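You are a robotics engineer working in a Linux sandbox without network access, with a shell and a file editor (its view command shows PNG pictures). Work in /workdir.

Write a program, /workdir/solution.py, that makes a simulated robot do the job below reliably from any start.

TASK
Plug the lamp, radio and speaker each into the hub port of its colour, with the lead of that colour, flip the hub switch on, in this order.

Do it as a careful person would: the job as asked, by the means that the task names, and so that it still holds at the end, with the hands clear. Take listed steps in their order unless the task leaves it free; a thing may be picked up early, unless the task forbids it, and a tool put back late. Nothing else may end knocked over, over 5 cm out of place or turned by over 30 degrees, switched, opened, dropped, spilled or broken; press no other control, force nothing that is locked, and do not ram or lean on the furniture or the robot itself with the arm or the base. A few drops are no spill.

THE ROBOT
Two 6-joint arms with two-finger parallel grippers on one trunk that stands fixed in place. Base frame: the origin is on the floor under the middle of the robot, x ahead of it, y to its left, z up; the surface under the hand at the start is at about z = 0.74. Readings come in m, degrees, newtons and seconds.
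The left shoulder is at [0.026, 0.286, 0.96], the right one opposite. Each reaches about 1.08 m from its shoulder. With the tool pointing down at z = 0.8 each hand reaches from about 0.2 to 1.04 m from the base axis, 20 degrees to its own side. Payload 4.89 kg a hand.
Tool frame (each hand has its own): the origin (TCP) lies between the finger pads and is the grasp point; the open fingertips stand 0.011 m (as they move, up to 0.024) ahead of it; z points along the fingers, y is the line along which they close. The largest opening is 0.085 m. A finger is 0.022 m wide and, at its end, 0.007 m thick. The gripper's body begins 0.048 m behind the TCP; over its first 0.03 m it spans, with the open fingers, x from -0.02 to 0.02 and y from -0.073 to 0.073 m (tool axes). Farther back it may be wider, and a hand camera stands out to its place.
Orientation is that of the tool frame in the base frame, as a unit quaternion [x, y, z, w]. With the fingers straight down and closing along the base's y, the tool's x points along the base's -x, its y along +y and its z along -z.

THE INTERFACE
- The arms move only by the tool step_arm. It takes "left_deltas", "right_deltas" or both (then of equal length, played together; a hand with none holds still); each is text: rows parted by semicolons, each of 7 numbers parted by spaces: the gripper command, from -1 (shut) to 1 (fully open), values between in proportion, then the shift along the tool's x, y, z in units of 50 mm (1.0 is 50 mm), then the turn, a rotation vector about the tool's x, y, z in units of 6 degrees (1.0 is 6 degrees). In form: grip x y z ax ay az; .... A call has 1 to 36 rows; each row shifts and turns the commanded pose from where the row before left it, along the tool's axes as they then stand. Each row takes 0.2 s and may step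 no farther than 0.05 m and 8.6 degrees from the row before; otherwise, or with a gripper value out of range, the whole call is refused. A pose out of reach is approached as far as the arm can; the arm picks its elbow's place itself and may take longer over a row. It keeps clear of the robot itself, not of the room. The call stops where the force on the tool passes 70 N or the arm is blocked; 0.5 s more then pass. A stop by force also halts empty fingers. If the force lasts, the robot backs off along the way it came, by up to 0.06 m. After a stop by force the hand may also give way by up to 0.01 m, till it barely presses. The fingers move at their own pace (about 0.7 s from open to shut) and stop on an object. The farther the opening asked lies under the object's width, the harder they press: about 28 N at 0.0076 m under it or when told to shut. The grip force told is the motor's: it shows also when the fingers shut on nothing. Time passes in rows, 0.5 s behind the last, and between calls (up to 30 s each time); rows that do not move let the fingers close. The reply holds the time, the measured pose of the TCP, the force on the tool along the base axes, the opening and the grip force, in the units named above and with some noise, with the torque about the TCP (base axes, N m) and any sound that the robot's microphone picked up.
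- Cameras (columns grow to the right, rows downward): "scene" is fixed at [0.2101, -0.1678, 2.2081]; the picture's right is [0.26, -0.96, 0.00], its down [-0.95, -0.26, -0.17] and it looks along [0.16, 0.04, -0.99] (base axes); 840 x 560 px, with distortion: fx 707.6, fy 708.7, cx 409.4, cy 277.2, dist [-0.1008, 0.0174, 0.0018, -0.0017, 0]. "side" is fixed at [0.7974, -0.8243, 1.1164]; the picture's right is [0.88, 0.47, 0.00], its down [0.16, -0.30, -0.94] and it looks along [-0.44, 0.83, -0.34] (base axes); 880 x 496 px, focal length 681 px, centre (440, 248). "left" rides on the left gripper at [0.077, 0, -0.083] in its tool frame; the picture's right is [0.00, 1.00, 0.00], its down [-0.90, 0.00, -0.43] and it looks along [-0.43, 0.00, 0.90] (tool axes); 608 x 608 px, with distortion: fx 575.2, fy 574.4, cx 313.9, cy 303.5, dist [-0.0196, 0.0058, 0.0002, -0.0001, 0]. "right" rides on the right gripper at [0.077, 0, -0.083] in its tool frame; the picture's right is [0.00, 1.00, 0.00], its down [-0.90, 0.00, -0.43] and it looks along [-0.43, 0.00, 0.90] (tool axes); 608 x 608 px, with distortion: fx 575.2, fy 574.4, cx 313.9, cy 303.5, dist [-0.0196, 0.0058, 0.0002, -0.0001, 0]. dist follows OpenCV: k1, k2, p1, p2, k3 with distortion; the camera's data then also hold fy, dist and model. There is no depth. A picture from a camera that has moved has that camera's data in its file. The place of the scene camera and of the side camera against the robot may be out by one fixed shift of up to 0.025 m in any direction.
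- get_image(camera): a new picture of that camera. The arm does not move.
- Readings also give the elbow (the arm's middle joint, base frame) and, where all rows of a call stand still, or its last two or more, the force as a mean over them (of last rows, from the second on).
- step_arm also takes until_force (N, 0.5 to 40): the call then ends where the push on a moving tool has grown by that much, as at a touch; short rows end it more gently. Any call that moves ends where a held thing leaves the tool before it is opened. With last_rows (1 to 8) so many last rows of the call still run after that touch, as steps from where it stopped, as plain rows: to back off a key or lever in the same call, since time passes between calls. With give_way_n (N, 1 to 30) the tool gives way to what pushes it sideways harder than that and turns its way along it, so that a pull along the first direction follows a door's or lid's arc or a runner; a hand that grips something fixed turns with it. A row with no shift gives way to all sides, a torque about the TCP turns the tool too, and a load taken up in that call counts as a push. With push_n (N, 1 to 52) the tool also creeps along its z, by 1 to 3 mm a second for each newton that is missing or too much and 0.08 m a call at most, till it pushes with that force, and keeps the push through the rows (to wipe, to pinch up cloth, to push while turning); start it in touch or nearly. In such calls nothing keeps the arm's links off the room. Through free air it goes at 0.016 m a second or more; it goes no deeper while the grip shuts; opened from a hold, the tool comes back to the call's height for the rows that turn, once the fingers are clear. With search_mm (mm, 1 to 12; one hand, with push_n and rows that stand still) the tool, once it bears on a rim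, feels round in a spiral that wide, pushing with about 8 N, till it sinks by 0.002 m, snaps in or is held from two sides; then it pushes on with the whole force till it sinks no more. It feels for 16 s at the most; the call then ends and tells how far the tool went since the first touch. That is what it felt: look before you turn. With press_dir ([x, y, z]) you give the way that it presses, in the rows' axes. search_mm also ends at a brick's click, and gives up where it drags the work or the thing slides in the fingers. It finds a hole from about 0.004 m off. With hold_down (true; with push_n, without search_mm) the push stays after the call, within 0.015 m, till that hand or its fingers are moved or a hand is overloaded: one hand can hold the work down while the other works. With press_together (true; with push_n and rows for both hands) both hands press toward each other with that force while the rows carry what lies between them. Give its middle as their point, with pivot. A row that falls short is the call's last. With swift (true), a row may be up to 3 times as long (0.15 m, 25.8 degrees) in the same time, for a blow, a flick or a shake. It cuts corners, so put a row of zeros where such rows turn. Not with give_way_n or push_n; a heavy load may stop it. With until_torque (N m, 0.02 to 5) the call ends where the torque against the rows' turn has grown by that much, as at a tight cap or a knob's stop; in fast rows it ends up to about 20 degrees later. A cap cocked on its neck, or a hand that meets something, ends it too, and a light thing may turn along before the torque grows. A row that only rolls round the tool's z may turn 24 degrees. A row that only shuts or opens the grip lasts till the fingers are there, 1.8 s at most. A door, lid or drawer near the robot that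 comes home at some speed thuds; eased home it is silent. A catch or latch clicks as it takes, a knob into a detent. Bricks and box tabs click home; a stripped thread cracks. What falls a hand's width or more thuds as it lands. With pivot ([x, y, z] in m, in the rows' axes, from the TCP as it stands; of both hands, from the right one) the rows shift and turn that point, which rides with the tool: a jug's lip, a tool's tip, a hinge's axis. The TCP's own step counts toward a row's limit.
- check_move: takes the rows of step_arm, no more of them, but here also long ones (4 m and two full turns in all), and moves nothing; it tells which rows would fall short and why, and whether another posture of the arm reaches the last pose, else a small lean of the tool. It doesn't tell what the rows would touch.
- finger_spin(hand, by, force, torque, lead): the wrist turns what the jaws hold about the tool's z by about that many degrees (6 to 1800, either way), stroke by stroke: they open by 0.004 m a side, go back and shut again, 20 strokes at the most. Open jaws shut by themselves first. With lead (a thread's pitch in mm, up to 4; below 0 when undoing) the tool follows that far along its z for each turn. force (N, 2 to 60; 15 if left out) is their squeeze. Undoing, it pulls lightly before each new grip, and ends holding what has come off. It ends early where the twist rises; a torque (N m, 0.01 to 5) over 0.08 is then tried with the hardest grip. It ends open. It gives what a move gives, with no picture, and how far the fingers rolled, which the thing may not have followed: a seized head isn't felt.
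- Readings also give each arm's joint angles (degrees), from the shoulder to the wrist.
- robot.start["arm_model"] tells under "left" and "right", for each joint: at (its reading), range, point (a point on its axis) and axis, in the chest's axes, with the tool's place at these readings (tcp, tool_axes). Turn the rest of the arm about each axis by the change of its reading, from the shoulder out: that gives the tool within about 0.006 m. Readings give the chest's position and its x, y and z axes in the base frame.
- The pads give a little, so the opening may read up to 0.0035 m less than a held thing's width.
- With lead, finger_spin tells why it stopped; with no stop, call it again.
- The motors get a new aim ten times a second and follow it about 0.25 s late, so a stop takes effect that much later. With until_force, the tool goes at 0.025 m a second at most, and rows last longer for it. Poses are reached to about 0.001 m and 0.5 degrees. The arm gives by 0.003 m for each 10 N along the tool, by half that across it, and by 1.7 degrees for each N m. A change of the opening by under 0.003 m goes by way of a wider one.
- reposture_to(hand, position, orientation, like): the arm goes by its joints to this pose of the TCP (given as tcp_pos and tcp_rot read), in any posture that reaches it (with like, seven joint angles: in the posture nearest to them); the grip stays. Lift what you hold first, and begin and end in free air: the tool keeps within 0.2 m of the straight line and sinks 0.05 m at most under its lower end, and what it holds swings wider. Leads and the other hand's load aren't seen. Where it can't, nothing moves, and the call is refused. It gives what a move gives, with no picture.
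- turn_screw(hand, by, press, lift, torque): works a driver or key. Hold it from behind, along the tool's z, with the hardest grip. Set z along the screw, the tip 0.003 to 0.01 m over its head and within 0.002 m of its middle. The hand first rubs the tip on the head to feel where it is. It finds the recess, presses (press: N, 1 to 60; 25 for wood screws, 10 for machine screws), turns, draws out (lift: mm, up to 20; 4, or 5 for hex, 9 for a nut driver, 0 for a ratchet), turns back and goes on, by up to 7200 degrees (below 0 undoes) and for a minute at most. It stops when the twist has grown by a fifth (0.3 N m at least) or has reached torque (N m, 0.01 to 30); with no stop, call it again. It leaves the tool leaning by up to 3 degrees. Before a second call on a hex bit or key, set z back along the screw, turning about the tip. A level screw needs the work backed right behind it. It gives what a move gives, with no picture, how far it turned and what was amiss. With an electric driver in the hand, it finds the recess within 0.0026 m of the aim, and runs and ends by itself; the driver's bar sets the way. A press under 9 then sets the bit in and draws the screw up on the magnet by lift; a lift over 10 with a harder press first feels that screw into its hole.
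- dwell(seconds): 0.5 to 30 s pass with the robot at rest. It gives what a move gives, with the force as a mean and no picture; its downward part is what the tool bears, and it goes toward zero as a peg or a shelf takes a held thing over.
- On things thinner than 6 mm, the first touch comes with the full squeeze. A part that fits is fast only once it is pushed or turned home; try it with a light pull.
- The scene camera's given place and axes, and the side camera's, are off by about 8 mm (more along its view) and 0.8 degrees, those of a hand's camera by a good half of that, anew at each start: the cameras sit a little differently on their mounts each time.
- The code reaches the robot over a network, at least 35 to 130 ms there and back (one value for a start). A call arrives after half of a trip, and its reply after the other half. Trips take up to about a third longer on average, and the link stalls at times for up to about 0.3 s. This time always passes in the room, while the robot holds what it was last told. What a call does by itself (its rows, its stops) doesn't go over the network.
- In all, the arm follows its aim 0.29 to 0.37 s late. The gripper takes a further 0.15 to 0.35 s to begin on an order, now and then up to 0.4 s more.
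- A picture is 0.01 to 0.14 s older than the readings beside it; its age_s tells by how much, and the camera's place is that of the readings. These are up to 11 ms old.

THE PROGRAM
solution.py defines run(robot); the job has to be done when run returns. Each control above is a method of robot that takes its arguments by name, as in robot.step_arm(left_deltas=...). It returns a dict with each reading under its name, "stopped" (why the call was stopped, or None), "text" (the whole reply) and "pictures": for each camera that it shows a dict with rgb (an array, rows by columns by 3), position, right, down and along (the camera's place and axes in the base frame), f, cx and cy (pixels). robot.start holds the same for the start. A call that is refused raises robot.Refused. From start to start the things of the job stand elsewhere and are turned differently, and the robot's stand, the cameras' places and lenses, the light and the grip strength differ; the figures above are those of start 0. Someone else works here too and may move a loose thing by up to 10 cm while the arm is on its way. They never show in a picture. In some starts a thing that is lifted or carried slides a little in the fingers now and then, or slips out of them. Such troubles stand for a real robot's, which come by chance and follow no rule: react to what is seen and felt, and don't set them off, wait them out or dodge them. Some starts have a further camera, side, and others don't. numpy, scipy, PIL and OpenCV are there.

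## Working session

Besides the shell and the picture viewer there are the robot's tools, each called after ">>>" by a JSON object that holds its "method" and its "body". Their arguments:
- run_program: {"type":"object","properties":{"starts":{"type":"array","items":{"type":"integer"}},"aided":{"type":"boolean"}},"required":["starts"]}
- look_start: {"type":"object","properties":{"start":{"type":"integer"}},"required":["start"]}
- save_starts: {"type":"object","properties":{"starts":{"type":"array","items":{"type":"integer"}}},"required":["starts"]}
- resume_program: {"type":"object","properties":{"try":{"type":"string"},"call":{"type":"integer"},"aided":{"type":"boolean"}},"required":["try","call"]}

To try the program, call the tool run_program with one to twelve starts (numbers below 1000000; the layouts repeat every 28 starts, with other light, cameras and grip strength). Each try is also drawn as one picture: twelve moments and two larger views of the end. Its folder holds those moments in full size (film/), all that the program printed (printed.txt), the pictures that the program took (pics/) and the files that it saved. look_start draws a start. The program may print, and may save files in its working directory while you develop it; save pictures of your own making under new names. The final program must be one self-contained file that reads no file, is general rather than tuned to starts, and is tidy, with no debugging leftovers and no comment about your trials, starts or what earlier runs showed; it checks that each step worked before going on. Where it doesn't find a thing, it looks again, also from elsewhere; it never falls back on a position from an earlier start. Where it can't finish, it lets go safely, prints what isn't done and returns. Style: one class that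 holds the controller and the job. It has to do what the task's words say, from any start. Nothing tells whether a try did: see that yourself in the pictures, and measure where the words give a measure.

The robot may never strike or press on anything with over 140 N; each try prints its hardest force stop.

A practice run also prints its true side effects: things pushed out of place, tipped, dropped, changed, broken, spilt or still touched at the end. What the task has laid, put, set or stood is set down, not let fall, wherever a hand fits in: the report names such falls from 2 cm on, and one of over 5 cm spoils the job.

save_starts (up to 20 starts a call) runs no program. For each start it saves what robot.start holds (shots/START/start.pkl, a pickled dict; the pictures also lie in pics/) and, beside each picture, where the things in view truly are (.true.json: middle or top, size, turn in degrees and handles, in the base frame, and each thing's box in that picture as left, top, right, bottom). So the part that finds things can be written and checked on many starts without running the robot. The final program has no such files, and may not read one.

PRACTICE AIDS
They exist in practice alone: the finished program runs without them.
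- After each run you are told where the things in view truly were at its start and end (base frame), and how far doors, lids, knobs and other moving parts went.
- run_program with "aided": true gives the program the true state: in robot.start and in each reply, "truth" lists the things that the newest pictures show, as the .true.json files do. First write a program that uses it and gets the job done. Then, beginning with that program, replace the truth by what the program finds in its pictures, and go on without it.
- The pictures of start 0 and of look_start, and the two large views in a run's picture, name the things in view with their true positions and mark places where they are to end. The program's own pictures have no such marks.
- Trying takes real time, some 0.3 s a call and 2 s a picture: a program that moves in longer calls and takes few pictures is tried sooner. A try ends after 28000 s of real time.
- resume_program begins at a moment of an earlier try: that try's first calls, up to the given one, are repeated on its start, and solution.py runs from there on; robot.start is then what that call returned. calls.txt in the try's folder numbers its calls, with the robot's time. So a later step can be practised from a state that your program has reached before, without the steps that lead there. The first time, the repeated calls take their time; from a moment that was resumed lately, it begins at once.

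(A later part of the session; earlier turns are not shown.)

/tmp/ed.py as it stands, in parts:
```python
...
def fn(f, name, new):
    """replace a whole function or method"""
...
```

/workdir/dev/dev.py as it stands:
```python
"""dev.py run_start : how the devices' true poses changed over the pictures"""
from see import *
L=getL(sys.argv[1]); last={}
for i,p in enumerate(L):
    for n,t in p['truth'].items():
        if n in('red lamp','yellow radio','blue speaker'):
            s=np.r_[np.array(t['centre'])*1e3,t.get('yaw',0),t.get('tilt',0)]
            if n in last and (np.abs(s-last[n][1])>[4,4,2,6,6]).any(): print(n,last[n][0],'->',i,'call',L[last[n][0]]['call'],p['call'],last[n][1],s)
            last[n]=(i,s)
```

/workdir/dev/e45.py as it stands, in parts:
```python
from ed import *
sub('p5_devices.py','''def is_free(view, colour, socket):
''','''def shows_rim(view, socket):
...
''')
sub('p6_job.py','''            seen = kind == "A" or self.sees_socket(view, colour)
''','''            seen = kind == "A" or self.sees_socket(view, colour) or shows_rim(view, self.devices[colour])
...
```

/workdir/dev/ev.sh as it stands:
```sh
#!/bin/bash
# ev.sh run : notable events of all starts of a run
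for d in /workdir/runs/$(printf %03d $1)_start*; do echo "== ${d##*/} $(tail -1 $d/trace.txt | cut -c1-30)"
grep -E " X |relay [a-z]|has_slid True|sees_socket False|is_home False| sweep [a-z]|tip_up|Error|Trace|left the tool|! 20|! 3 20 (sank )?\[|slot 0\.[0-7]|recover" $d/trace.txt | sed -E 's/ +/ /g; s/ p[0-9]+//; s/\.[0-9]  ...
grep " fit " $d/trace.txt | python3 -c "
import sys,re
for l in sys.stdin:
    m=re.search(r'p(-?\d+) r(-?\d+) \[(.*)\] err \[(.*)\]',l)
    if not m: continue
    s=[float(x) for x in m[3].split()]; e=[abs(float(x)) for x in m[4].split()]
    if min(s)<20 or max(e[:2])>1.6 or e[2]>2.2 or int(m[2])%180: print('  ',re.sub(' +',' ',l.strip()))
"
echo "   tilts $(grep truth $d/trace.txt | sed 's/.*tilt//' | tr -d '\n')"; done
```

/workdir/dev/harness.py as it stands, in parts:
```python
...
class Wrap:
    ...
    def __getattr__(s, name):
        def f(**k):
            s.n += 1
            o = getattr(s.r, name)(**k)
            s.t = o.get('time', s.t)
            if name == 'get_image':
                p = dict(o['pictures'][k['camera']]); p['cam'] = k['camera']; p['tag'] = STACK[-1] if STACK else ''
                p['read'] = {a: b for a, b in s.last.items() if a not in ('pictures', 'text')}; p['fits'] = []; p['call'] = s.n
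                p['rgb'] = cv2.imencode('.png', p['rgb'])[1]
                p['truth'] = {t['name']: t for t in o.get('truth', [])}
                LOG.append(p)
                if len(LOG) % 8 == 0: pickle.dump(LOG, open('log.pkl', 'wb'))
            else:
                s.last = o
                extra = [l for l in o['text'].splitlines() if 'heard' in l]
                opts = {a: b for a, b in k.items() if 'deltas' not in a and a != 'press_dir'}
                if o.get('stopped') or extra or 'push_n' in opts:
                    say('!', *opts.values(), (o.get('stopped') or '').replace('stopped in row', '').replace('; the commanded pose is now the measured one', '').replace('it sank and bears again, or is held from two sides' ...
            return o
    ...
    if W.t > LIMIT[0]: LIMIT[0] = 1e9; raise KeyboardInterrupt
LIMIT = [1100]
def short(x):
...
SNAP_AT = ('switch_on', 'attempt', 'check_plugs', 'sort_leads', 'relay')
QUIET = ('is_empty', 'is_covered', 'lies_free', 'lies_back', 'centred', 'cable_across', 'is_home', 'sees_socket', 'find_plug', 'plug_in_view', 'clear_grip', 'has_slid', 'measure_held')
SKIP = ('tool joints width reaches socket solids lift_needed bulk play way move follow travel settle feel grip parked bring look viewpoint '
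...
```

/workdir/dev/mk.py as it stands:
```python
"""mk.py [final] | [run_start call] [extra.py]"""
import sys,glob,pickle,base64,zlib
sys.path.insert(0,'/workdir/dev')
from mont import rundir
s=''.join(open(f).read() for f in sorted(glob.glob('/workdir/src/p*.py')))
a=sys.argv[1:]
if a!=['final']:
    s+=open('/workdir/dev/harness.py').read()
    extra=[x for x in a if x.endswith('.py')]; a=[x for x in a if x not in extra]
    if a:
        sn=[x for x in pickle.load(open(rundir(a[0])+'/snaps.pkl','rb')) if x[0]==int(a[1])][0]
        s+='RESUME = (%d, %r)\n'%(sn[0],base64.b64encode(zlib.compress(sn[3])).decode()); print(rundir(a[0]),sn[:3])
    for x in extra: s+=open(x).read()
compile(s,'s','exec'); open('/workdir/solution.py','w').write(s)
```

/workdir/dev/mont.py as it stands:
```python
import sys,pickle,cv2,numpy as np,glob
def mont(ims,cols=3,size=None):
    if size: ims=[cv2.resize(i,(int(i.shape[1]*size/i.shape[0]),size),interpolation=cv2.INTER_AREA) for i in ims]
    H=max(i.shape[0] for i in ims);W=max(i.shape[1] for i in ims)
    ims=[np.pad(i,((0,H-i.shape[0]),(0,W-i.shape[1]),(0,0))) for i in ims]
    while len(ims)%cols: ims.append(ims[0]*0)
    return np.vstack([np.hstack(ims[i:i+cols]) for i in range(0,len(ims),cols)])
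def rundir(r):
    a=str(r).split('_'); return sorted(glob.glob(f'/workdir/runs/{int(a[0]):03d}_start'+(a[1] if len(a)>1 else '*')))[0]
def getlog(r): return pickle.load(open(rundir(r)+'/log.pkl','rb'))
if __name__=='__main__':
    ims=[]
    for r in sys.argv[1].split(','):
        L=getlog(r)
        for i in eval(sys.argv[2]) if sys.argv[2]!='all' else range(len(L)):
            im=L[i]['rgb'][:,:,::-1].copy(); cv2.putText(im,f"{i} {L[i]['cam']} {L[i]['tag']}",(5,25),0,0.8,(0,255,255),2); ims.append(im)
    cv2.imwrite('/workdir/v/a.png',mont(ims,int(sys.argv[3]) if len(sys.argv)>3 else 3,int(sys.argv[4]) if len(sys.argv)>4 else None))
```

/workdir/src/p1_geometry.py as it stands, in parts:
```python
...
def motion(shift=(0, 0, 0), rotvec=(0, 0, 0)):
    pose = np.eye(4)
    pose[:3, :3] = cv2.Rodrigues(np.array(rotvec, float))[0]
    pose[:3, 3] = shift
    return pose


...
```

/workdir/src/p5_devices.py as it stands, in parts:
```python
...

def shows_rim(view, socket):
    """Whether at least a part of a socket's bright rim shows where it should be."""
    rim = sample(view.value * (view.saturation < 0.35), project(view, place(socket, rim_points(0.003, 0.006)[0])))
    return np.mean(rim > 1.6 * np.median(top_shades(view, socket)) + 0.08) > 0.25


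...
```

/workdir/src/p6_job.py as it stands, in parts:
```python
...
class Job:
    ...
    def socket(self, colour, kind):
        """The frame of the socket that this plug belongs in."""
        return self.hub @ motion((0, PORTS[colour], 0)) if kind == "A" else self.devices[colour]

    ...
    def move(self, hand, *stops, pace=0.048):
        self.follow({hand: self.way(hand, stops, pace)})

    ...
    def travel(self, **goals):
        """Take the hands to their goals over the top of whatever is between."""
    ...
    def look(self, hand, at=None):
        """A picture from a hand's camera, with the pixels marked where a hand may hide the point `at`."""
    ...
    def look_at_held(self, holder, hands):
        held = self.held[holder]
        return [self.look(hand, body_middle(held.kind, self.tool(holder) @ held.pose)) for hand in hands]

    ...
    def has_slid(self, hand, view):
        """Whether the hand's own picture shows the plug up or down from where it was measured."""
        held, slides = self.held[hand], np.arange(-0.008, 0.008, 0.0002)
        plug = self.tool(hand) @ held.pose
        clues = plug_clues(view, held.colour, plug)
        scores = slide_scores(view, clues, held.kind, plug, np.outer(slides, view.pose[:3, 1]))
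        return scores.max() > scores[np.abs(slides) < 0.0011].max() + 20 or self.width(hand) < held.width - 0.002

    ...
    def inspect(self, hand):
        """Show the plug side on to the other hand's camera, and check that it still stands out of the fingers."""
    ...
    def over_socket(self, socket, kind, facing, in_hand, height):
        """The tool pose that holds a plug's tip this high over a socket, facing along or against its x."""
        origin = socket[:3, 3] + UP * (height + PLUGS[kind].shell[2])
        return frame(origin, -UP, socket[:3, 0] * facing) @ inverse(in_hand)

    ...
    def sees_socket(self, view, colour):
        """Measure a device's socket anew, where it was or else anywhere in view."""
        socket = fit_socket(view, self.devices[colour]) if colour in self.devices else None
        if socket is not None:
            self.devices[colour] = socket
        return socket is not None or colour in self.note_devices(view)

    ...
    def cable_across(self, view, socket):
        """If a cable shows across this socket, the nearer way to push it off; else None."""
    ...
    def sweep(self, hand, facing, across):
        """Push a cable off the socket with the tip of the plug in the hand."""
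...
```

```bash
cd /workdir/dev && cat > e46.py <<'EOF'
from ed import *
fn('p5_devices.py','shows_rim','')
fn('p6_job.py','aim','''
    def peek(self, hand, colour):
        """Measure a device's socket from either side, past the cable that hangs from the hand."""
        tool = self.tool(hand)
        for side in (0.02, -0.02):
            aside = tool @ motion((0, side, -0.01))
            self.move(hand, aside, aside, pace=0.02)
            if self.sees_socket(self.look(hand), colour):
                return True
        return False

    def aim(self, hand, facing):
        """Hold the plug over its socket, clear that of cables and check that nothing has moved."""
        held = self.held[hand]
        colour, kind, sweeps = held.colour, held.kind, 0
        for _ in range(5):
            self.travel(**{hand: self.over_socket(self.socket(colour, kind), kind, facing, held.pose, 0.03)})
            view = self.look_at_held(hand, [hand])[0]
            if self.has_slid(hand, view):
                self.inspect(hand)
                continue
            seen = kind == "A" or self.sees_socket(view, colour) or self.peek(hand, colour)
            across = self.cable_across(view, self.socket(colour, kind))
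            if across is None or sweeps == 2:
                return seen
            self.sweep(hand, facing, across)
            sweeps += 1
        raise RuntimeError("the plug keeps sliding in the fingers")
''')
s=open('harness.py').read().replace("QUIET = ('is_empty',","QUIET = ('peek', 'is_empty',").replace("cv2.imencode('.png', p['rgb'])[1]","cv2.imencode('.webp', p['rgb'], [cv2.IMWRITE_WEBP_QUALITY, 101])[1]").replace("LIMIT = [1100]","LIMIT = [1500]"); open('harness.py','w').write(s)
s=open('ev.sh').read().replace("sees_socket False|","peek|"); open('ev.sh','w').write(s)
EOF
python3 e46.py; python3 -c "
import cv2,time,numpy as np
im=cv2.imread('/workdir/start0/pics/000_left.png'); t=time.time(); a=cv2.imencode('.webp',im,[cv2.IMWRITE_WEBP_QUALITY,101])[1]; print(len(a),time.time()-t,len(cv2.imencode('.png',im)[1]),(cv2.imdecode(a,1)==im).all())"
cd .. && python3 dev/mk.py && python3 dev/lint.py; sed -n 20,40p src/p5_devices.py; grep -n "sweep\|sees_socket False\|cable_across \[" runs/036_start1[124]/trace.txt | cut -c1-90 | head -8
```

```text
264228 0.3920314311981201 402799 True
unused []
lines 2050 long []
        pose = pose @ motion((x[0], x[1], 0), (0, 0, x[2]))
    return pose if fitting > max(0.4 * len(rim), 0.75 * good.sum()) else None


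def top_shades(view, socket):
    """The brightness of a device's top round its socket."""
    return sample(view.value, project(view, place(socket, rim_points(0.012, 0.016)[0])), 1.0)


def is_free(view, colour, socket):
    """Whether a device's socket shows no plug of this colour."""
    slot = outline_mask(view, [place(socket, box_corners((-0.003, -0.005, 0), (0.003, 0.005, 0)))])
    return np.sum(view.masks[colour] & slot) < 0.5 * np.sum(slot)


def stands_on(view, colour, socket):
    """Whether the block under a socket has this colour."""
    block = outline_mask(view, [place(socket, box_corners((-0.03, -0.032, -DEVICES[colour].height), (0.03, 0.032, 0)))])
    areas = {name: np.sum(mask & block) / level_scale(view, socket[2, 3]) ** 2 for name, mask in view.masks.items()}
    return areas[colour] == max(areas.values()) and areas[colour] > 100e-6

runs/036_start11/trace.txt:120:166 394.6 p39    = cable_across [-0.331, -0.944, 0.0]
runs/036_start11/trace.txt:122:166 394.6 p39    sweep left 1 [-0.331, -0.944, 0.0]
runs/036_start11/trace.txt:125:169 401.3 p40    = cable_across [-0.308, -0.951, 0.0]
runs/036_start11/trace.txt:127:169 401.3 p40    sweep left 1 [-0.308, -0.951, 0.0]
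runs/036_start11/trace.txt:130:172 407.7 p41    = cable_across [-0.289, -0.957, 0.0]
runs/036_start11/trace.txt:181:247 537.2 p59    = sees_socket False
runs/036_start11/trace.txt:182:247 537.2 p59    = cable_across [-0.218, 0.976, -0.0]
runs/036_start11/trace.txt:184:247 537.2 p59    sweep left 1 [-0.218, 0.976, -0.0]
```

```bash
cd /workdir && sed -i "s/cv2.imencode('.webp', p\['rgb'\], \[cv2.IMWRITE_WEBP_QUALITY, 101\])/cv2.imencode('.png', p['rgb'])/" dev/harness.py && grep -c "imencode('.png'" dev/harness.py && python3 dev/mk.py
```

```text
1
```

>>> {"method": "run_program", "body": {"starts": [11,27,16,19,25,26,3,4], "aided": true}}

```text
start 11: the program ran to its end; ended at 871 s after 528 calls; force stops 0; side effects: none; picture: runs/037_start11/film.png
truly, at the start (base frame, m): short red lead middle [0.677, 0.006, 0.742]; red lead usb-a plug middle [0.709, 0.2, 0.744], turned 171.0 degrees; red lead usb-c plug middle [0.646, -0.183, 0.743], turned -9.0 degrees; short yellow lead middle [0.651, 0.136, 0.742]; yellow lead usb-a plug middle [0.662, 0.332, 0.744], turned 177.0 degrees; yellow lead usb-c plug middle [0.64, -0.056, 0.743], turned -3.0 degrees; short blue lead middle [0.567, 0.103, 0.742]; blue lead usb-a plug middle [0.6, 0.296, 0.744], turned 170.0 degrees; blue lead usb-c plug middle [0.534, -0.086, 0.743], turned -10.0 degrees; hub switch middle [0.745, 0.09, 0.772], turned to -12.0 degrees (shut -12.0, open 12.0); green cell middle [0.613, -0.26, 0.761], turned -90.0 degrees; green cell middle [0.658, -0.26, 0.761], turned 90.0 degrees; red lamp middle [0.734, 0.324, 0.77], turned -110.0 degrees; green cell middle [0.703, -0.26, 0.761], turned 90.0 degrees; cell rest middle [0.68, -0.26, 0.75], turned -90.0 degrees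; green cell middle [0.748, -0.26, 0.761], turned -90.0 degrees
truly, at the end (base frame, m): short red lead middle [0.72, 0.279, 0.786]; red lead usb-a plug middle [0.745, 0.21, 0.777], turned -90.0 degrees; red lead usb-c plug middle [0.737, 0.323, 0.807], turned -109.0 degrees; short yellow lead middle [0.811, 0.149, 0.785]; yellow lead usb-a plug middle [0.745, 0.17, 0.777], turned -91.0 degrees; yellow lead usb-c plug middle [0.854, 0.149, 0.799], turned 61.0 degrees; short blue lead middle [0.786, 0.04, 0.788]; blue lead usb-a plug middle [0.745, 0.13, 0.777], turned -91.0 degrees; blue lead usb-c plug middle [0.849, -0.004, 0.805], turned -113.0 degrees; hub switch middle [0.745, 0.09, 0.772], turned to 12.0 degrees (shut -12.0, open 12.0); battery case middle [0.645, -0.47, 0.751], turned -90.0 degrees; green cell middle [0.613, -0.26, 0.761], turned -90.0 degrees; green cell middle [0.658, -0.26, 0.761], turned 90.0 degrees; red lamp middle [0.734, 0.324, 0.77], turned -110.0 degrees; cell rest middle [0.68, -0.26, 0.75], turned -90.0 degrees
truly, parts that move: hub switch turns from -12 (shut) to 12 (open) degrees: -12 at the start, -12 to 12 on the way, 12 at the end
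red USB-C plug: the plug is not seen in the fingers
yellow USB-C plug: the plug did not go in

start 27: the program ran to its end; ended at 707 s after 414 calls; force stops 0; side effects: none; picture: runs/037_start27/film.png
truly, at the start (base frame, m): short red lead middle [0.662, -0.107, 0.742]; red lead usb-a plug middle [0.642, 0.088, 0.744], turned -174.0 degrees; red lead usb-c plug middle [0.681, -0.298, 0.743], turned 6.0 degrees; short yellow lead middle [0.59, -0.049, 0.742]; yellow lead usb-a plug middle [0.586, 0.146, 0.744], turned -179.0 degrees; yellow lead usb-c plug middle [0.595, -0.241, 0.743], turned 1.0 degrees; short blue lead middle [0.483, -0.019, 0.742]; blue lead usb-a plug middle [0.424, 0.168, 0.744], turned -162.0 degrees; blue lead usb-c plug middle [0.541, -0.202, 0.743], turned 18.0 degrees; hub switch middle [0.695, -0.06, 0.772], turned to -12.0 degrees (shut -12.0, open 12.0); green cell middle [0.563, -0.41, 0.761], turned -90.0 degrees; green cell middle [0.608, -0.41, 0.761], turned 90.0 degrees; green cell middle [0.653, -0.41, 0.761], turned 90.0 degrees; cell rest middle [0.63, -0.41, 0.75], turned -90.0 degrees; green cell middle [0.698, -0.41, 0.761], turned -90.0 degrees; red lamp middle [0.751, 0.081, 0.77], turned -94.0 degrees
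truly, at the end (base frame, m): short red lead middle [0.726, 0.09, 0.789]; red lead usb-a plug middle [0.695, 0.06, 0.777], turned -90.0 degrees; red lead usb-c plug middle [0.756, 0.08, 0.808], turned -95.0 degrees; short yellow lead middle [0.764, -0.017, 0.787]; yellow lead usb-a plug middle [0.695, 0.02, 0.777], turned -90.0 degrees; yellow lead usb-c plug middle [0.808, -0.014, 0.799], turned 104.0 degrees; short blue lead middle [0.772, -0.113, 0.788]; blue lead usb-a plug middle [0.695, -0.02, 0.777], turned -90.0 degrees; blue lead usb-c plug middle [0.829, -0.202, 0.806], turned 66.0 degrees; hub switch middle [0.695, -0.06, 0.772], turned to 12.0 degrees (shut -12.0, open 12.0); green cell middle [0.563, -0.41, 0.761], turned -90.0 degrees; green cell middle [0.608, -0.41, 0.761], turned 90.0 degrees; cell rest middle [0.63, -0.41, 0.75], turned -90.0 degrees; green cell middle [0.653, -0.41, 0.761], turned 90.0 degrees; battery case middle [0.595, -0.62, 0.751], turned -90.0 degrees; green cell middle [0.698, -0.41, 0.761], turned -90.0 degrees
truly, parts that move: hub switch turns from -12 (shut) to 12 (open) degrees: -12 at the start, -12 to 12 on the way, 12 at the end
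yellow USB-C plug: the plug did not go in

start 16: the program ran to its end; ended at 600 s after 344 calls; force stops 0; side effects: none; picture: runs/037_start16/film.png
truly, at the start (base frame, m): short red lead middle [0.634, 0.002, 0.743]; red lead usb-a plug middle [0.662, 0.194, 0.744], turned 173.0 degrees; red lead usb-c plug middle [0.578, -0.18, 0.743], turned -17.0 degrees; short yellow lead middle [0.615, 0.013, 0.742]; yellow lead usb-a plug middle [0.599, 0.207, 0.744], turned -178.0 degrees; yellow lead usb-c plug middle [0.627, -0.177, 0.743], turned 1.0 degrees; short blue lead middle [0.494, 0.016, 0.742]; blue lead usb-a plug middle [0.531, 0.208, 0.744], turned 169.0 degrees; blue lead usb-c plug middle [0.457, -0.172, 0.743], turned -11.0 degrees; hub switch middle [0.695, 0.04, 0.772], turned to -12.0 degrees (shut -12.0, open 12.0); green cell middle [0.608, -0.31, 0.761], turned 90.0 degrees; green cell middle [0.653, -0.31, 0.761], turned 90.0 degrees; green cell middle [0.563, -0.31, 0.761], turned -90.0 degrees; green cell middle [0.698, -0.31, 0.761], turned -90.0 degrees; cell rest middle [0.63, -0.31, 0.75], turned -90.0 degrees; yellow radio middle [0.676, -0.069, 0.766], turned -79.0 degrees
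truly, at the end (base frame, m): short red lead middle [0.717, 0.187, 0.79]; red lead usb-a plug middle [0.695, 0.16, 0.777], turned -92.0 degrees; red lead usb-c plug middle [0.777, 0.184, 0.807], turned -106.0 degrees; short yellow lead middle [0.668, 0.015, 0.786]; yellow lead usb-a plug middle [0.695, 0.12, 0.777], turned -91.0 degrees; yellow lead usb-c plug middle [0.679, -0.069, 0.799], turned -81.0 degrees; short blue lead middle [0.733, -0.008, 0.789]; blue lead usb-a plug middle [0.695, 0.08, 0.777], turned -91.0 degrees; blue lead usb-c plug middle [0.775, -0.059, 0.806], turned -115.0 degrees; hub switch middle [0.695, 0.04, 0.772], turned to 12.0 degrees (shut -12.0, open 12.0); battery case middle [0.595, -0.52, 0.751], turned -90.0 degrees; green cell middle [0.563, -0.31, 0.761], turned -90.0 degrees; green cell middle [0.608, -0.31, 0.761], turned 90.0 degrees; cell rest middle [0.63, -0.31, 0.75], turned -90.0 degrees; green cell middle [0.653, -0.31, 0.761], turned 90.0 degrees; orange case lid middle [0.72, -0.52, 0.748], turned -90.0 degrees
truly, parts that move: hub switch turns from -12 (shut) to 12 (open) degrees: -12 at the start, -12 to 12 on the way, 12 at the end

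start 19: the program ran to its end; ended at 616 s after 355 calls; force stops 0; side effects: none; picture: runs/037_start19/film.png
truly, at the start (base frame, m): short red lead middle [0.697, 0.152, 0.742]; red lead usb-a plug middle [0.722, 0.344, 0.744], turned 173.0 degrees; red lead usb-c plug middle [0.627, -0.015, 0.743], turned -47.0 degrees; short yellow lead middle [0.702, 0.053, 0.742]; yellow lead usb-a plug middle [0.718, 0.248, 0.744], turned 175.0 degrees; yellow lead usb-c plug middle [0.685, -0.138, 0.743], turned -5.0 degrees; short blue lead middle [0.545, 0.098, 0.742]; blue lead usb-a plug middle [0.484, 0.284, 0.744], turned -162.0 degrees; blue lead usb-c plug middle [0.604, -0.085, 0.743], turned 18.0 degrees; hub switch middle [0.745, 0.09, 0.772], turned to -12.0 degrees (shut -12.0, open 12.0); green cell middle [0.613, -0.26, 0.761], turned -90.0 degrees; green cell middle [0.658, -0.26, 0.761], turned 90.0 degrees; green cell middle [0.703, -0.26, 0.761], turned 90.0 degrees; cell rest middle [0.68, -0.26, 0.75], turned -90.0 degrees; red lamp middle [0.825, 0.297, 0.77], turned -94.0 degrees; green cell middle [0.748, -0.26, 0.761], turned -90.0 degrees
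truly, at the end (base frame, m): short red lead middle [0.771, 0.262, 0.793]; red lead usb-a plug middle [0.745, 0.21, 0.777], turned -90.0 degrees; red lead usb-c plug middle [0.828, 0.297, 0.807], turned -94.0 degrees; short yellow lead middle [0.729, 0.081, 0.779]; yellow lead usb-a plug middle [0.745, 0.17, 0.777], turned -90.0 degrees; yellow lead usb-c plug middle [0.745, -0.017, 0.8], turned -90.0 degrees; short blue lead middle [0.76, 0.035, 0.797]; blue lead usb-a plug middle [0.745, 0.13, 0.777], turned -90.0 degrees; blue lead usb-c plug middle [0.825, -0.014, 0.805], turned -70.0 degrees; hub switch middle [0.745, 0.09, 0.772], turned to 12.0 degrees (shut -12.0, open 12.0); battery case middle [0.645, -0.47, 0.751], turned -90.0 degrees; green cell middle [0.613, -0.26, 0.761], turned -90.0 degrees; green cell middle [0.658, -0.26, 0.761], turned 90.0 degrees; cell rest middle [0.68, -0.26, 0.75], turned -90.0 degrees
truly, parts that move: hub switch turns from -12 (shut) to 12 (open) degrees: -12 at the start, -12 to 12 on the way, 12 at the end
yellow lead: a move was stopped: stopped in row 9 (left hand): the held thing left the tool; the commanded pose is now the measured one
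yellow lead: a move was stopped: stopped in row 10 (left hand): the held thing left the tool; the commanded pose is now the measured one

start 25: the program ran to its end; ended at 713 s after 407 calls; force stops 0; side effects: none; picture: runs/037_start25/film.png
truly, at the start (base frame, m): short red lead middle [0.682, -0.038, 0.742]; red lead usb-a plug middle [0.664, 0.157, 0.744], turned -175.0 degrees; red lead usb-c plug middle [0.7, -0.229, 0.743], turned 5.0 degrees; short yellow lead middle [0.749, 0.007, 0.742]; yellow lead usb-a plug middle [0.76, 0.202, 0.744], turned 177.0 degrees; yellow lead usb-c plug middle [0.738, -0.185, 0.743], turned -3.0 degrees; short blue lead middle [0.622, 0.042, 0.742]; blue lead usb-a plug middle [0.643, 0.237, 0.744], turned 174.0 degrees; blue lead usb-c plug middle [0.602, -0.149, 0.743], turned -6.0 degrees; hub switch middle [0.795, 0.04, 0.772], turned to -12.0 degrees (shut -12.0, open 12.0); green cell middle [0.663, -0.31, 0.761], turned -90.0 degrees; green cell middle [0.708, -0.31, 0.761], turned 90.0 degrees; green cell middle [0.753, -0.31, 0.761], turned 90.0 degrees; cell rest middle [0.73, -0.31, 0.75], turned -90.0 degrees; green cell middle [0.798, -0.31, 0.761], turned -90.0 degrees; blue speaker middle [0.852, -0.137, 0.769], turned -91.0 degrees
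truly, at the end (base frame, m): short red lead middle [0.813, 0.211, 0.786]; red lead usb-a plug middle [0.795, 0.16, 0.777], turned -89.0 degrees; red lead usb-c plug middle [0.866, 0.216, 0.807], turned -116.0 degrees; short yellow lead middle [0.81, 0.025, 0.792]; yellow lead usb-a plug middle [0.795, 0.12, 0.777], turned -90.0 degrees; yellow lead usb-c plug middle [0.837, -0.032, 0.8], turned 172.0 degrees; short blue lead middle [0.833, -0.033, 0.801]; blue lead usb-a plug middle [0.795, 0.08, 0.777], turned -90.0 degrees; blue lead usb-c plug middle [0.852, -0.137, 0.805], turned 90.0 degrees; hub switch middle [0.795, 0.04, 0.772], turned to 12.0 degrees (shut -12.0, open 12.0); green cell middle [0.663, -0.31, 0.761], turned -90.0 degrees; battery case middle [0.695, -0.52, 0.751], turned -90.0 degrees; green cell middle [0.708, -0.31, 0.761], turned 90.0 degrees
truly, parts that move: hub switch turns from -12 (shut) to 12 (open) degrees: -12 at the start, -12 to 12 on the way, 12 at the end

start 26: the program ran to its end; ended at 605 s after 339 calls; force stops 0; side effects: none; picture: runs/037_start26/film.png
truly, at the start (base frame, m): short red lead middle [0.667, -0.042, 0.742]; red lead usb-a plug middle [0.641, 0.152, 0.744], turned -172.0 degrees; red lead usb-c plug middle [0.693, -0.233, 0.743], turned 8.0 degrees; short yellow lead middle [0.622, 0.054, 0.742]; yellow lead usb-a plug middle [0.607, 0.249, 0.744], turned -176.0 degrees; yellow lead usb-c plug middle [0.637, -0.138, 0.743], turned 4.0 degrees; short blue lead middle [0.512, 0.039, 0.742]; blue lead usb-a plug middle [0.497, 0.234, 0.744], turned -176.0 degrees; blue lead usb-c plug middle [0.526, -0.153, 0.743], turned 4.0 degrees; hub switch middle [0.695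, 0.04, 0.772], turned to -12.0 degrees (shut -12.0, open 12.0); green cell middle [0.653, -0.31, 0.761], turned 90.0 degrees; green cell middle [0.608, -0.31, 0.761], turned 90.0 degrees; green cell middle [0.698, -0.31, 0.761], turned -90.0 degrees; cell rest middle [0.63, -0.31, 0.75], turned -90.0 degrees; green cell middle [0.563, -0.31, 0.761], turned -90.0 degrees; red lamp middle [0.759, 0.2, 0.77], turned -117.0 degrees
truly, at the end (base frame, m): short red lead middle [0.726, 0.196, 0.793]; red lead usb-a plug middle [0.695, 0.16, 0.777], turned -88.0 degrees; red lead usb-c plug middle [0.762, 0.199, 0.807], turned -116.0 degrees; short yellow lead middle [0.7, 0.027, 0.786]; yellow lead usb-a plug middle [0.695, 0.12, 0.777], turned -91.0 degrees; yellow lead usb-c plug middle [0.755, -0.003, 0.8], turned 5.0 degrees; short blue lead middle [0.721, -0.017, 0.787]; blue lead usb-a plug middle [0.695, 0.08, 0.777], turned -90.0 degrees; blue lead usb-c plug middle [0.772, -0.093, 0.806], turned 72.0 degrees; hub switch middle [0.695, 0.04, 0.772], turned to 12.0 degrees (shut -12.0, open 12.0); battery case middle [0.595, -0.52, 0.751], turned -90.0 degrees; green cell middle [0.563, -0.31, 0.761], turned -90.0 degrees; green cell middle [0.608, -0.31, 0.761], turned 90.0 degrees; cell rest middle [0.63, -0.31, 0.75], turned -90.0 degrees; green cell middle [0.653, -0.31, 0.761], turned 90.0 degrees; orange case lid middle [0.72, -0.52, 0.748], turned -90.0 degrees
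truly, parts that move: hub switch turns from -12 (shut) to 12 (open) degrees: -12 at the start, -12 to 12 on the way, 12 at the end

start 3: the program ran to its end; ended at 600 s after 334 calls; force stops 0; side effects: none; picture: runs/037_start3/film.png
truly, at the start (base frame, m): short red lead middle [0.559, -0.135, 0.742]; red lead usb-a plug middle [0.596, 0.057, 0.744], turned 171.0 degrees; red lead usb-c plug middle [0.525, -0.324, 0.743], turned -10.0 degrees; short yellow lead middle [0.582, -0.029, 0.742]; yellow lead usb-a plug middle [0.573, 0.167, 0.744], turned -177.0 degrees; yellow lead usb-c plug middle [0.59, -0.22, 0.743], turned 3.0 degrees; short blue lead middle [0.496, 0.002, 0.742]; blue lead usb-a plug middle [0.532, 0.194, 0.744], turned 169.0 degrees; blue lead usb-c plug middle [0.461, -0.187, 0.743], turned -11.0 degrees; hub switch middle [0.645, -0.06, 0.772], turned to -12.0 degrees (shut -12.0, open 12.0); red lamp middle [0.708, 0.133, 0.77], turned -96.0 degrees; green cell middle [0.558, -0.41, 0.761], turned 90.0 degrees; green cell middle [0.603, -0.41, 0.761], turned 90.0 degrees; green cell middle [0.513, -0.41, 0.761], turned -90.0 degrees; green cell middle [0.648, -0.41, 0.761], turned -90.0 degrees; cell rest middle [0.58, -0.41, 0.75], turned -90.0 degrees
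truly, at the end (base frame, m): short red lead middle [0.658, 0.103, 0.793]; red lead usb-a plug middle [0.645, 0.06, 0.777], turned -91.0 degrees; red lead usb-c plug middle [0.711, 0.133, 0.808], turned -96.0 degrees; short yellow lead middle [0.613, -0.079, 0.786]; yellow lead usb-a plug middle [0.645, 0.02, 0.777], turned -90.0 degrees; yellow lead usb-c plug middle [0.618, -0.155, 0.8], turned -96.0 degrees; short blue lead middle [0.674, -0.098, 0.788]; blue lead usb-a plug middle [0.645, -0.02, 0.777], turned -90.0 degrees; blue lead usb-c plug middle [0.729, -0.13, 0.805], turned -80.0 degrees; hub switch middle [0.645, -0.06, 0.772], turned to 12.0 degrees (shut -12.0, open 12.0); green cell middle [0.513, -0.41, 0.761], turned -90.0 degrees; green cell middle [0.558, -0.41, 0.761], turned 90.0 degrees; green cell middle [0.603, -0.41, 0.761], turned 90.0 degrees; cell rest middle [0.58, -0.41, 0.75], turned -90.0 degrees; battery case middle [0.545, -0.62, 0.751], turned -90.0 degrees; green cell middle [0.648, -0.41, 0.761], turned -90.0 degrees
truly, parts that move: hub switch turns from -12 (shut) to 12 (open) degrees: -12 at the start, -12 to 12 on the way, 12 at the end

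start 4: the program ran to its end; ended at 619 s after 350 calls; force stops 0; side effects: none; picture: runs/037_start4/film.png
truly, at the start (base frame, m): short red lead middle [0.673, 0.044, 0.743]; red lead usb-a plug middle [0.724, 0.232, 0.744], turned 165.0 degrees; red lead usb-c plug middle [0.623, -0.141, 0.743], turned -12.0 degrees; short yellow lead middle [0.664, 0.026, 0.744]; yellow lead usb-a plug middle [0.653, 0.22, 0.744], turned -175.0 degrees; yellow lead usb-c plug middle [0.698, -0.162, 0.743], turned 11.0 degrees; short blue lead middle [0.666, -0.033, 0.742]; blue lead usb-a plug middle [0.702, 0.152, 0.747], turned -175.0 degrees; blue lead usb-c plug middle [0.619, -0.217, 0.743], turned -12.0 degrees; hub switch middle [0.745, -0.01, 0.772], turned to -12.0 degrees (shut -12.0, open 12.0); green cell middle [0.613, -0.36, 0.761], turned -90.0 degrees; green cell middle [0.658, -0.36, 0.761], turned 90.0 degrees; red lamp middle [0.831, 0.113, 0.77], turned -97.0 degrees; green cell middle [0.703, -0.36, 0.761], turned 90.0 degrees; cell rest middle [0.68, -0.36, 0.75], turned -90.0 degrees; green cell middle [0.748, -0.36, 0.761], turned -90.0 degrees
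truly, at the end (base frame, m): short red lead middle [0.772, 0.12, 0.796]; red lead usb-a plug middle [0.745, 0.11, 0.777], turned -91.0 degrees; red lead usb-c plug middle [0.834, 0.113, 0.808], turned -98.0 degrees; short yellow lead middle [0.771, -0.027, 0.789]; yellow lead usb-a plug middle [0.745, 0.07, 0.777], turned -90.0 degrees; yellow lead usb-c plug middle [0.837, -0.064, 0.8], turned 85.0 degrees; short blue lead middle [0.784, -0.085, 0.788]; blue lead usb-a plug middle [0.745, 0.03, 0.777], turned -91.0 degrees; blue lead usb-c plug middle [0.839, -0.178, 0.805], turned 87.0 degrees; hub switch middle [0.745, -0.01, 0.772], turned to 12.0 degrees (shut -12.0, open 12.0); green cell middle [0.613, -0.36, 0.761], turned -90.0 degrees; green cell middle [0.658, -0.36, 0.761], turned 90.0 degrees; battery case middle [0.645, -0.57, 0.751], turned -90.0 degrees; cell rest middle [0.68, -0.36, 0.75], turned -90.0 degrees; green cell middle [0.703, -0.36, 0.761], turned 90.0 degrees; green cell middle [0.748, -0.36, 0.761], turned -90.0 degrees
truly, parts that move: hub switch turns from -12 (shut) to 12 (open) degrees: -12 at the start, -12 to 12 on the way, 12 at the end
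```

```bash
cd /workdir && ls && wc -l src/*.py && dev/ev.sh 37 | head -60; python3 dev/dev.py 37_11 | head -20; python3 dev/dev.py 37_27 | head -20
```

```text
dev
pics
runs
shots
solution.py
src
start0
v
    67 src/p0_head.py
   185 src/p1_geometry.py
   147 src/p2_pictures.py
    80 src/p3_hub.py
   279 src/p4_plugs.py
    93 src/p5_devices.py
  1197 src/p6_job.py
  2048 total
== 037_start11 528 870.7 p140 real 944 s
26 45 relay blue;45 86 relay yellow;65 133 relay red;134 258 X measure_held the plug is not seen in the fingers;134 258 recover;173 325 sweep left 1;176 331 sweep left 1;261 459 = peek True;261 459 sweep left 1;264 465 sweep left 1;271 474 = peek False;277 479 = peek False;277 479 sweep left 1;284 487 = peek False;284 487 sweep left 1;291 496 = peek False;297 501 = peek False;297 501 sweep left 1;304 510 = peek False;304 510 sweep left 1;311 519 = peek False;311 519 X insert the plug did not go in;311 519 recover;340 569 tip_up;348 587 = tip_up;358 599 tip_up;367 622 = tip_up;407 682 = peek False;527 867 recover;
   134 258.9 p33 fit [-20.4 17.4] p77 r0 [115. -74.] err [ 8.3 -0.1 5. ]
   160 303.0 p38 fit [-6. 19.5] p72 r-40 [108. 168.] err [-0.6 0.1 -0.5]
   389 657.6 p105 fit [-6.3 18.4] p90 r-90 [97. 46.] err [ 0.3 0.3 -0.1]
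   400 671.2 p107 fit [-6.9 31.2] p-1 r-90 [43. 72.] err [-0.3 -0.3 0.3]
   tilts  1 2 2 2 1 1 1 1 1 0 1 1 1 2 -0 1 1 2
== 037_start16 344 600.0 p86 real 608 s
26 45 relay blue;47 93 relay yellow;71 151 relay red;148 289 = peek True;148 289 sweep left 1;305 535 sweep left 1;343 596 recover;
   133 266.1 p33 fit [-13.2 22.4] p78 r0 [152. 14.] err [ 0.4 -0.1 0.6]
   tilts  1 1 1 1 -0 -0 1 1
== 037_start19 355 615.9 p89 real 647 s
26 41 relay blue;43 80 relay yellow;53 102 ! 9 (left hand): the held thing left the tool;53 102 X set_down a move was stopped: stopped in row 9 (left hand): the held thi;53 102 recover;60 113 relay yellow;68 130 ! 10 (left hand): the held thing left the tool heard: thud, thud;68 130 X set_down a move was stopped: stopped in row 10 (left hand): the held th;68 130 recover;75 141 relay red;92 181 relay yellow;354 612 recover;
   231 416.1 p57 fit [-7.7 20.1] p77 r40 [166. 169.] err [-0.3 -0.3 0.4]
   tilts  -0 3 1 -0 1 2
== 037_start25 407 712.8 p107 real 704 s
37 60 tip_up;42 72 ! 8 (right hand): the held thing left the tool;46 82 = tip_up;68 111 tip_up;76 136 = tip_up;87 157 tip_up;95 180 = tip_up;106 198 relay blue;126 242 relay yellow;293 515 = is_home False;328 573 sweep left -1;406 709 recover;
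   357 632.2 p93 fit [-8.9 19.1] p88 r-90 [69. 97.] err [3.2 0.4 0.6]
   368 646.0 p95 fit [-7.9 34.3] p2 r-90 [133. 78.] err [-0.4 -0.3 0.8]
   tilts  1 1 1 -0 1 1 3
== 037_start26 339 604.7 p90 real 641 s
36 56 tip_up;45 82 = tip_up;56 102 relay blue;75 144 relay yellow;160 299 sweep left 1;338 600 recover;
   147 277.6 p39 fit [-8.2 18.4] p89 r-90 [111. 78.] err [1. 0.3 0.5]
   156 290.2 p41 fit [-8.8 30.9] p-1 r-90 [73. 86.] err [ 0.3 -0.5 0.1]
   tilts  -0 2 2 -0 1 1 2
== 037_start27 414 706.8 p116 real 782 s
26 42 relay blue;47 95 relay yellow;129 252 sweep left 1;132 258 sweep left 1;204 375 sweep left 1;211 384 = peek False;217 389 = peek False;223 393 = peek False;223 393 X insert the plug did not go in;223 393 recover;251 438 tip_up;259 459 = tip_up;338 590 = has_slid True;413 703 recover;
   117 232.3 p30 fit [-4.9 25.2] p104 r-90 [124. 19.] err [-0.8 -0.1 0.2]
   125 243.2 p32 fit [-6.1 30.1] p3 r-90 [43. 45.] err [-0.6 0.7 0.4]
   tilts  1 3 2 3 -0 3 3 4 3 1 1 -0 2
== 037_start3 334 600.1 p88 real 681 s
26 43 relay blue;44 96 relay red;62 140 relay yellow;142 292 sweep left 1;145 297 sweep left 1;259 481 = has_slid True;333 596 recover;
   tilts  -0 -0 2 -0 -0 2 1 1 2
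== 037_start4 350 619.0 p84 real 684 s
26 44 relay yellow;45 88 relay blue;149 264 relay blue;349 615 recover;
   118 214.7 p30 fit [-8. 20.] p85 r-30 [165. 137.] err [0.4 0.2 0.9]
   tilts  1 4 1 2 -0 2
yellow radio 62 -> 63 call 264 267 [ 857.   89.  766. -112.    0.] [ 856.   89.  798. -112.    1.]
yellow radio 63 -> 64 call 267 269 [ 856.   89.  798. -112.    1.] [ 865.  109.  808. -112.    1.]
yellow radio 64 -> 65 call 269 271 [ 865.  109.  808. -112.    1.] [ 848.   70.  808. -112.    0.]
yellow radio 65 -> 66 call 271 273 [ 848.   70.  808. -112.    0.] [ 857.   89.  795. -112.    1.]
yellow radio 66 -> 67 call 273 275 [ 857.   89.  795. -112.    1.] [ 865.  108.  805. -112.    1.]
yellow radio 67 -> 68 call 275 277 [ 865.  108.  805. -112.    1.] [ 851.   70.  805. -112.    0.]
yellow radio 68 -> 69 call 277 280 [ 851.   70.  805. -112.    0.] [ 857.   89.  796. -113.    1.]
yellow radio 69 -> 70 call 280 282 [ 857.   89.  796. -113.    1.] [ 865.  107.  807. -113.    1.]
yellow radio 70 -> 71 call 282 284 [ 865.  107.  807. -113.    1.] [ 847.   70.  806. -113.    1.]
yellow radio 71 -> 72 call 284 287 [ 847.   70.  806. -113.    1.] [881. 153. 770.  78.  93.]
yellow radio 92 -> 93 call 340 350 [880. 154. 769.  77.  90.] [634. 149. 769.  64.  90.]
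yellow radio 97 -> 98 call 358 369 [634. 149. 769.  64.  90.] [ 852.  151.  766. -118.    0.]
yellow radio 52 -> 53 call 204 207 [ 775. -107.  766. -104.    0.] [ 774. -108.  798. -103.    1.]
yellow radio 53 -> 54 call 207 209 [ 774. -108.  798. -103.    1.] [ 780.  -89.  807. -103.    1.]
yellow radio 54 -> 55 call 209 211 [ 780.  -89.  807. -103.    1.] [ 770. -128.  809. -103.    1.]
yellow radio 55 -> 56 call 211 213 [ 770. -128.  809. -103.    1.] [ 775. -110.  798. -104.    0.]
yellow radio 56 -> 57 call 213 215 [ 775. -110.  798. -104.    0.] [ 779.  -90.  808. -104.    0.]
yellow radio 57 -> 58 call 215 217 [ 779.  -90.  808. -104.    0.] [ 772. -128.  808. -104.    1.]
yellow radio 58 -> 59 call 217 219 [ 772. -128.  808. -104.    1.] [ 776. -108.  798. -104.    1.]
yellow radio 59 -> 60 call 219 221 [ 776. -108.  798. -104.    1.] [ 780.  -90.  807. -104.    1.]
yellow radio 60 -> 61 call 221 223 [ 780.  -90.  807. -104.    1.] [ 770. -127.  808. -104.    1.]
yellow radio 61 -> 62 call 223 234 [ 770. -127.  808. -104.    1.] [ 885.  -17.  769. -160.   90.]
yellow radio 70 -> 71 call 251 261 [ 885.  -17.  769. -160.   90.] [805. -15. 766. -76.   0.]
```

```bash
cd /workdir && cat dev/mk.py dev/ev.sh dev/tr.sh dev/dev.py dev/see.py dev/lint.py
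```

```text
"""mk.py [final] | [run_start call] [extra.py]"""
import sys,glob,pickle,base64,zlib
sys.path.insert(0,'/workdir/dev')
from mont import rundir
s=''.join(open(f).read() for f in sorted(glob.glob('/workdir/src/p*.py')))
a=sys.argv[1:]
if a!=['final']:
    s+=open('/workdir/dev/harness.py').read()
    extra=[x for x in a if x.endswith('.py')]; a=[x for x in a if x not in extra]
    if a:
        sn=[x for x in pickle.load(open(rundir(a[0])+'/snaps.pkl','rb')) if x[0]==int(a[1])][0]
        s+='RESUME = (%d, %r)\n'%(sn[0],base64.b64encode(zlib.compress(sn[3])).decode()); print(rundir(a[0]),sn[:3])
    for x in extra: s+=open(x).read()
compile(s,'s','exec'); open('/workdir/solution.py','w').write(s)
#!/bin/bash
# ev.sh run : notable events of all starts of a run
for d in /workdir/runs/$(printf %03d $1)_start*; do echo "== ${d##*/} $(tail -1 $d/trace.txt | cut -c1-30)"
grep -E " X |relay [a-z]|has_slid True|peek|is_home False| sweep [a-z]|tip_up|Error|Trace|left the tool|! 20|! 3 20 (sank )?\[|slot 0\.[0-7]|recover" $d/trace.txt | sed -E 's/ +/ /g; s/ p[0-9]+//; s/\.[0-9] / /; s/ \[.*//; s/^ //' | cut -c1-80 | tr '\n' ';'; echo
grep " fit " $d/trace.txt | python3 -c "
import sys,re
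for l in sys.stdin:
    m=re.search(r'p(-?\d+) r(-?\d+) \[(.*)\] err \[(.*)\]',l)
    if not m: continue
    s=[float(x) for x in m[3].split()]; e=[abs(float(x)) for x in m[4].split()]
    if min(s)<20 or max(e[:2])>1.6 or e[2]>2.2 or int(m[2])%180: print('  ',re.sub(' +',' ',l.strip()))
"
echo "   tilts $(grep truth $d/trace.txt | sed 's/.*tilt//' | tr -d '\n')"; done
#!/bin/bash
# tr.sh run_start [from to]  (lines whose call number lies between from and to)
d=$(ls -d /workdir/runs/$(printf %03d ${1%_*})_start${1#*_})
awk -v a=${2:-0} -v b=${3:-9999} '($1+0>=a && $1+0<=b) || $1+0==0' $d/trace.txt | grep -v -E "has_slid False|= find_plug|= centred|= lies_free True|= lies_back True|= is_covered False| set_down |find_device|cable_across None|= sees_socket True|= aim |= is_home True| withdraw |= clear_grip \[| insert | hand_over |measure_held|calibrate|^  File|^    [a-z~]|^ +[~^]+$|${X:-zzz}" | sed -e 's/the force on the tool changed by as much as was asked.*got/touch/; s/ 0\.7[0-9]*\]/]/; s/ view//; s/  */ /g; s/= plug_in_view/piv/; s/\(pick [a-z]*\).*/\1/; s/\(shut [a-z]* [0-9.]*\) .*/\1/; s/ [0-9] ([a-z]* hand)://' | cut -c1-130
"""dev.py run_start : how the devices' true poses changed over the pictures"""
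from see import *
L=getL(sys.argv[1]); last={}
for i,p in enumerate(L):
    for n,t in p['truth'].items():
        if n in('red lamp','yellow radio','blue speaker'):
            s=np.r_[np.array(t['centre'])*1e3,t.get('yaw',0),t.get('tilt',0)]
            if n in last and (np.abs(s-last[n][1])>[4,4,2,6,6]).any(): print(n,last[n][0],'->',i,'call',L[last[n][0]]['call'],p['call'],last[n][1],s)
            last[n]=(i,s)
"""see.py run_start [idx expr] [cols] [size] [z] : logged pictures with fits; z = zoom on the last fit"""
from lib import *
def getL(r):
    L=getlog(r)
    for p in L:
        if p['rgb'].ndim<3: p['rgb']=cv2.imdecode(p['rgb'],1)
    return L
def view_of(p):
    v=make_view(p,p.get('pose'))
    if 'blind' in p: v.blind=np.unpackbits(p['blind'])[:v.value.size].reshape(v.value.shape)>0
    return v
def zoom(v,kind,pose,half=0.03,n=400):
    sc=pixels_per_metre(v,pose[:3,3]); c=project(v,place(pose,(0,0,-0.005)))
    g=np.stack(np.meshgrid(np.linspace(-half,half,n),np.linspace(-half,half,n)),-1)*sc+c
    im=np.ascontiguousarray(np.clip(cv2.remap(v.image,g.astype(np.float32),None,cv2.INTER_CUBIC)[...,::-1]*150,0,255).astype(np.uint8))
    d=colour_distance(v,kind,pose,g.reshape(-1,2)).reshape(n,n); sh=part_distances(v,kind,pose,g.reshape(-1,2))[2].reshape(n,n)
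    px=2*half*sc/n
    im[np.abs(sh)<0.5*px]=(255,255,0); im[np.abs(d)<0.5*px]=(0,255,0)
    bl=sample(v.blind,g)>0.5; im[bl^grown(bl,1)]=(255,0,255)
    return im
if __name__=='__main__':
    a=sys.argv[1:]; z='z' in a; a=[x for x in a if x!='z']; ims=[]
    for spec in a[0].split('+'):
      r,idx=(spec.split(':',1)+['all'])[:2]
      L=getL(r)
      for i in (range(len(L)) if idx=='all' else eval('np.r_[%s]'%idx)):
        p=L[i]; v=view_of(p); t=f"{r} {i%len(L)} {p['cam'][0]} {p['tag']}"
        if z and p['fits']:
            c,k,pose,m=p['fits'][-1]; im=zoom(v,k,pose); t+=' %.2f'%m
        else:
            im=np.clip(v.image[...,::-1]*140,0,255).astype(np.uint8).copy(); im[v.blind^grown(v.blind,1)]=(255,0,255)
            if z: im=cv2.resize(im,(400,400),interpolation=cv2.INTER_AREA)
        cv2.putText(im,t,(3,20),0,0.5 if z else 0.75,(255,255,255),1 if z else 2); ims.append(im)
    show(ims,int(a[1]) if len(a)>1 else 4,int(a[2]) if len(a)>2 else 400)
import ast,builtins,sys
src=open('/workdir/solution.py').read().split('# ====================')[0]; t=ast.parse(src)
g=set(dir(builtins))
for n in t.body:
    if isinstance(n,(ast.FunctionDef,ast.ClassDef)): g.add(n.name)
    elif isinstance(n,(ast.Import,ast.ImportFrom)): g|={(a.asname or a.name) for a in n.names}
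    elif isinstance(n,ast.Assign): g|={x.id for x in ast.walk(n.targets[0]) if isinstance(x,ast.Name)}
funcs=[n for n in t.body if isinstance(n,ast.FunctionDef)]; cls=[n for n in t.body if isinstance(n,ast.ClassDef)][0]
meths=[n for n in cls.body if isinstance(n,ast.FunctionDef)]
attrs={m.name for m in meths}|{x.attr for x in ast.walk(cls) if isinstance(x,ast.Attribute) and isinstance(x.ctx,ast.Store)}
used=set()
for f in funcs+meths:
    loc={x.id for x in ast.walk(f) if isinstance(x,ast.Name) and isinstance(x.ctx,ast.Store)}|{x.arg for x in ast.walk(f) if isinstance(x,ast.arg)}|{x.name for x in ast.walk(f) if isinstance(x,(ast.FunctionDef,ast.ExceptHandler)) and x is not f}
    ld={x.id for x in ast.walk(f) if isinstance(x,ast.Name) and isinstance(x.ctx,ast.Load)}
    for x in ld-loc-g: print('undefined',f.name,x)
    for x in (loc&g)-set(dir(builtins)): print('shadow',f.name,x)
    for x in loc-ld-{'_','self'}: print('unused local',f.name,x)
    for x in ast.walk(f):
        if isinstance(x,ast.Attribute) and isinstance(x.value,ast.Name) and x.value.id=='self' and x.attr not in attrs: print('no attr',f.name,x.attr)
used={x.id for x in ast.walk(t) if isinstance(x,ast.Name) and isinstance(x.ctx,ast.Load)}|{x.attr for x in ast.walk(t) if isinstance(x,ast.Attribute) and isinstance(x.ctx,ast.Load)}
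print('unused',[x for x in (g-set(dir(builtins)))|attrs if x not in used and x!='__init__'])
print('lines',src.count('\n'),'long',[i+1 for i,l in enumerate(src.split('\n')) if len(l)>120])
```

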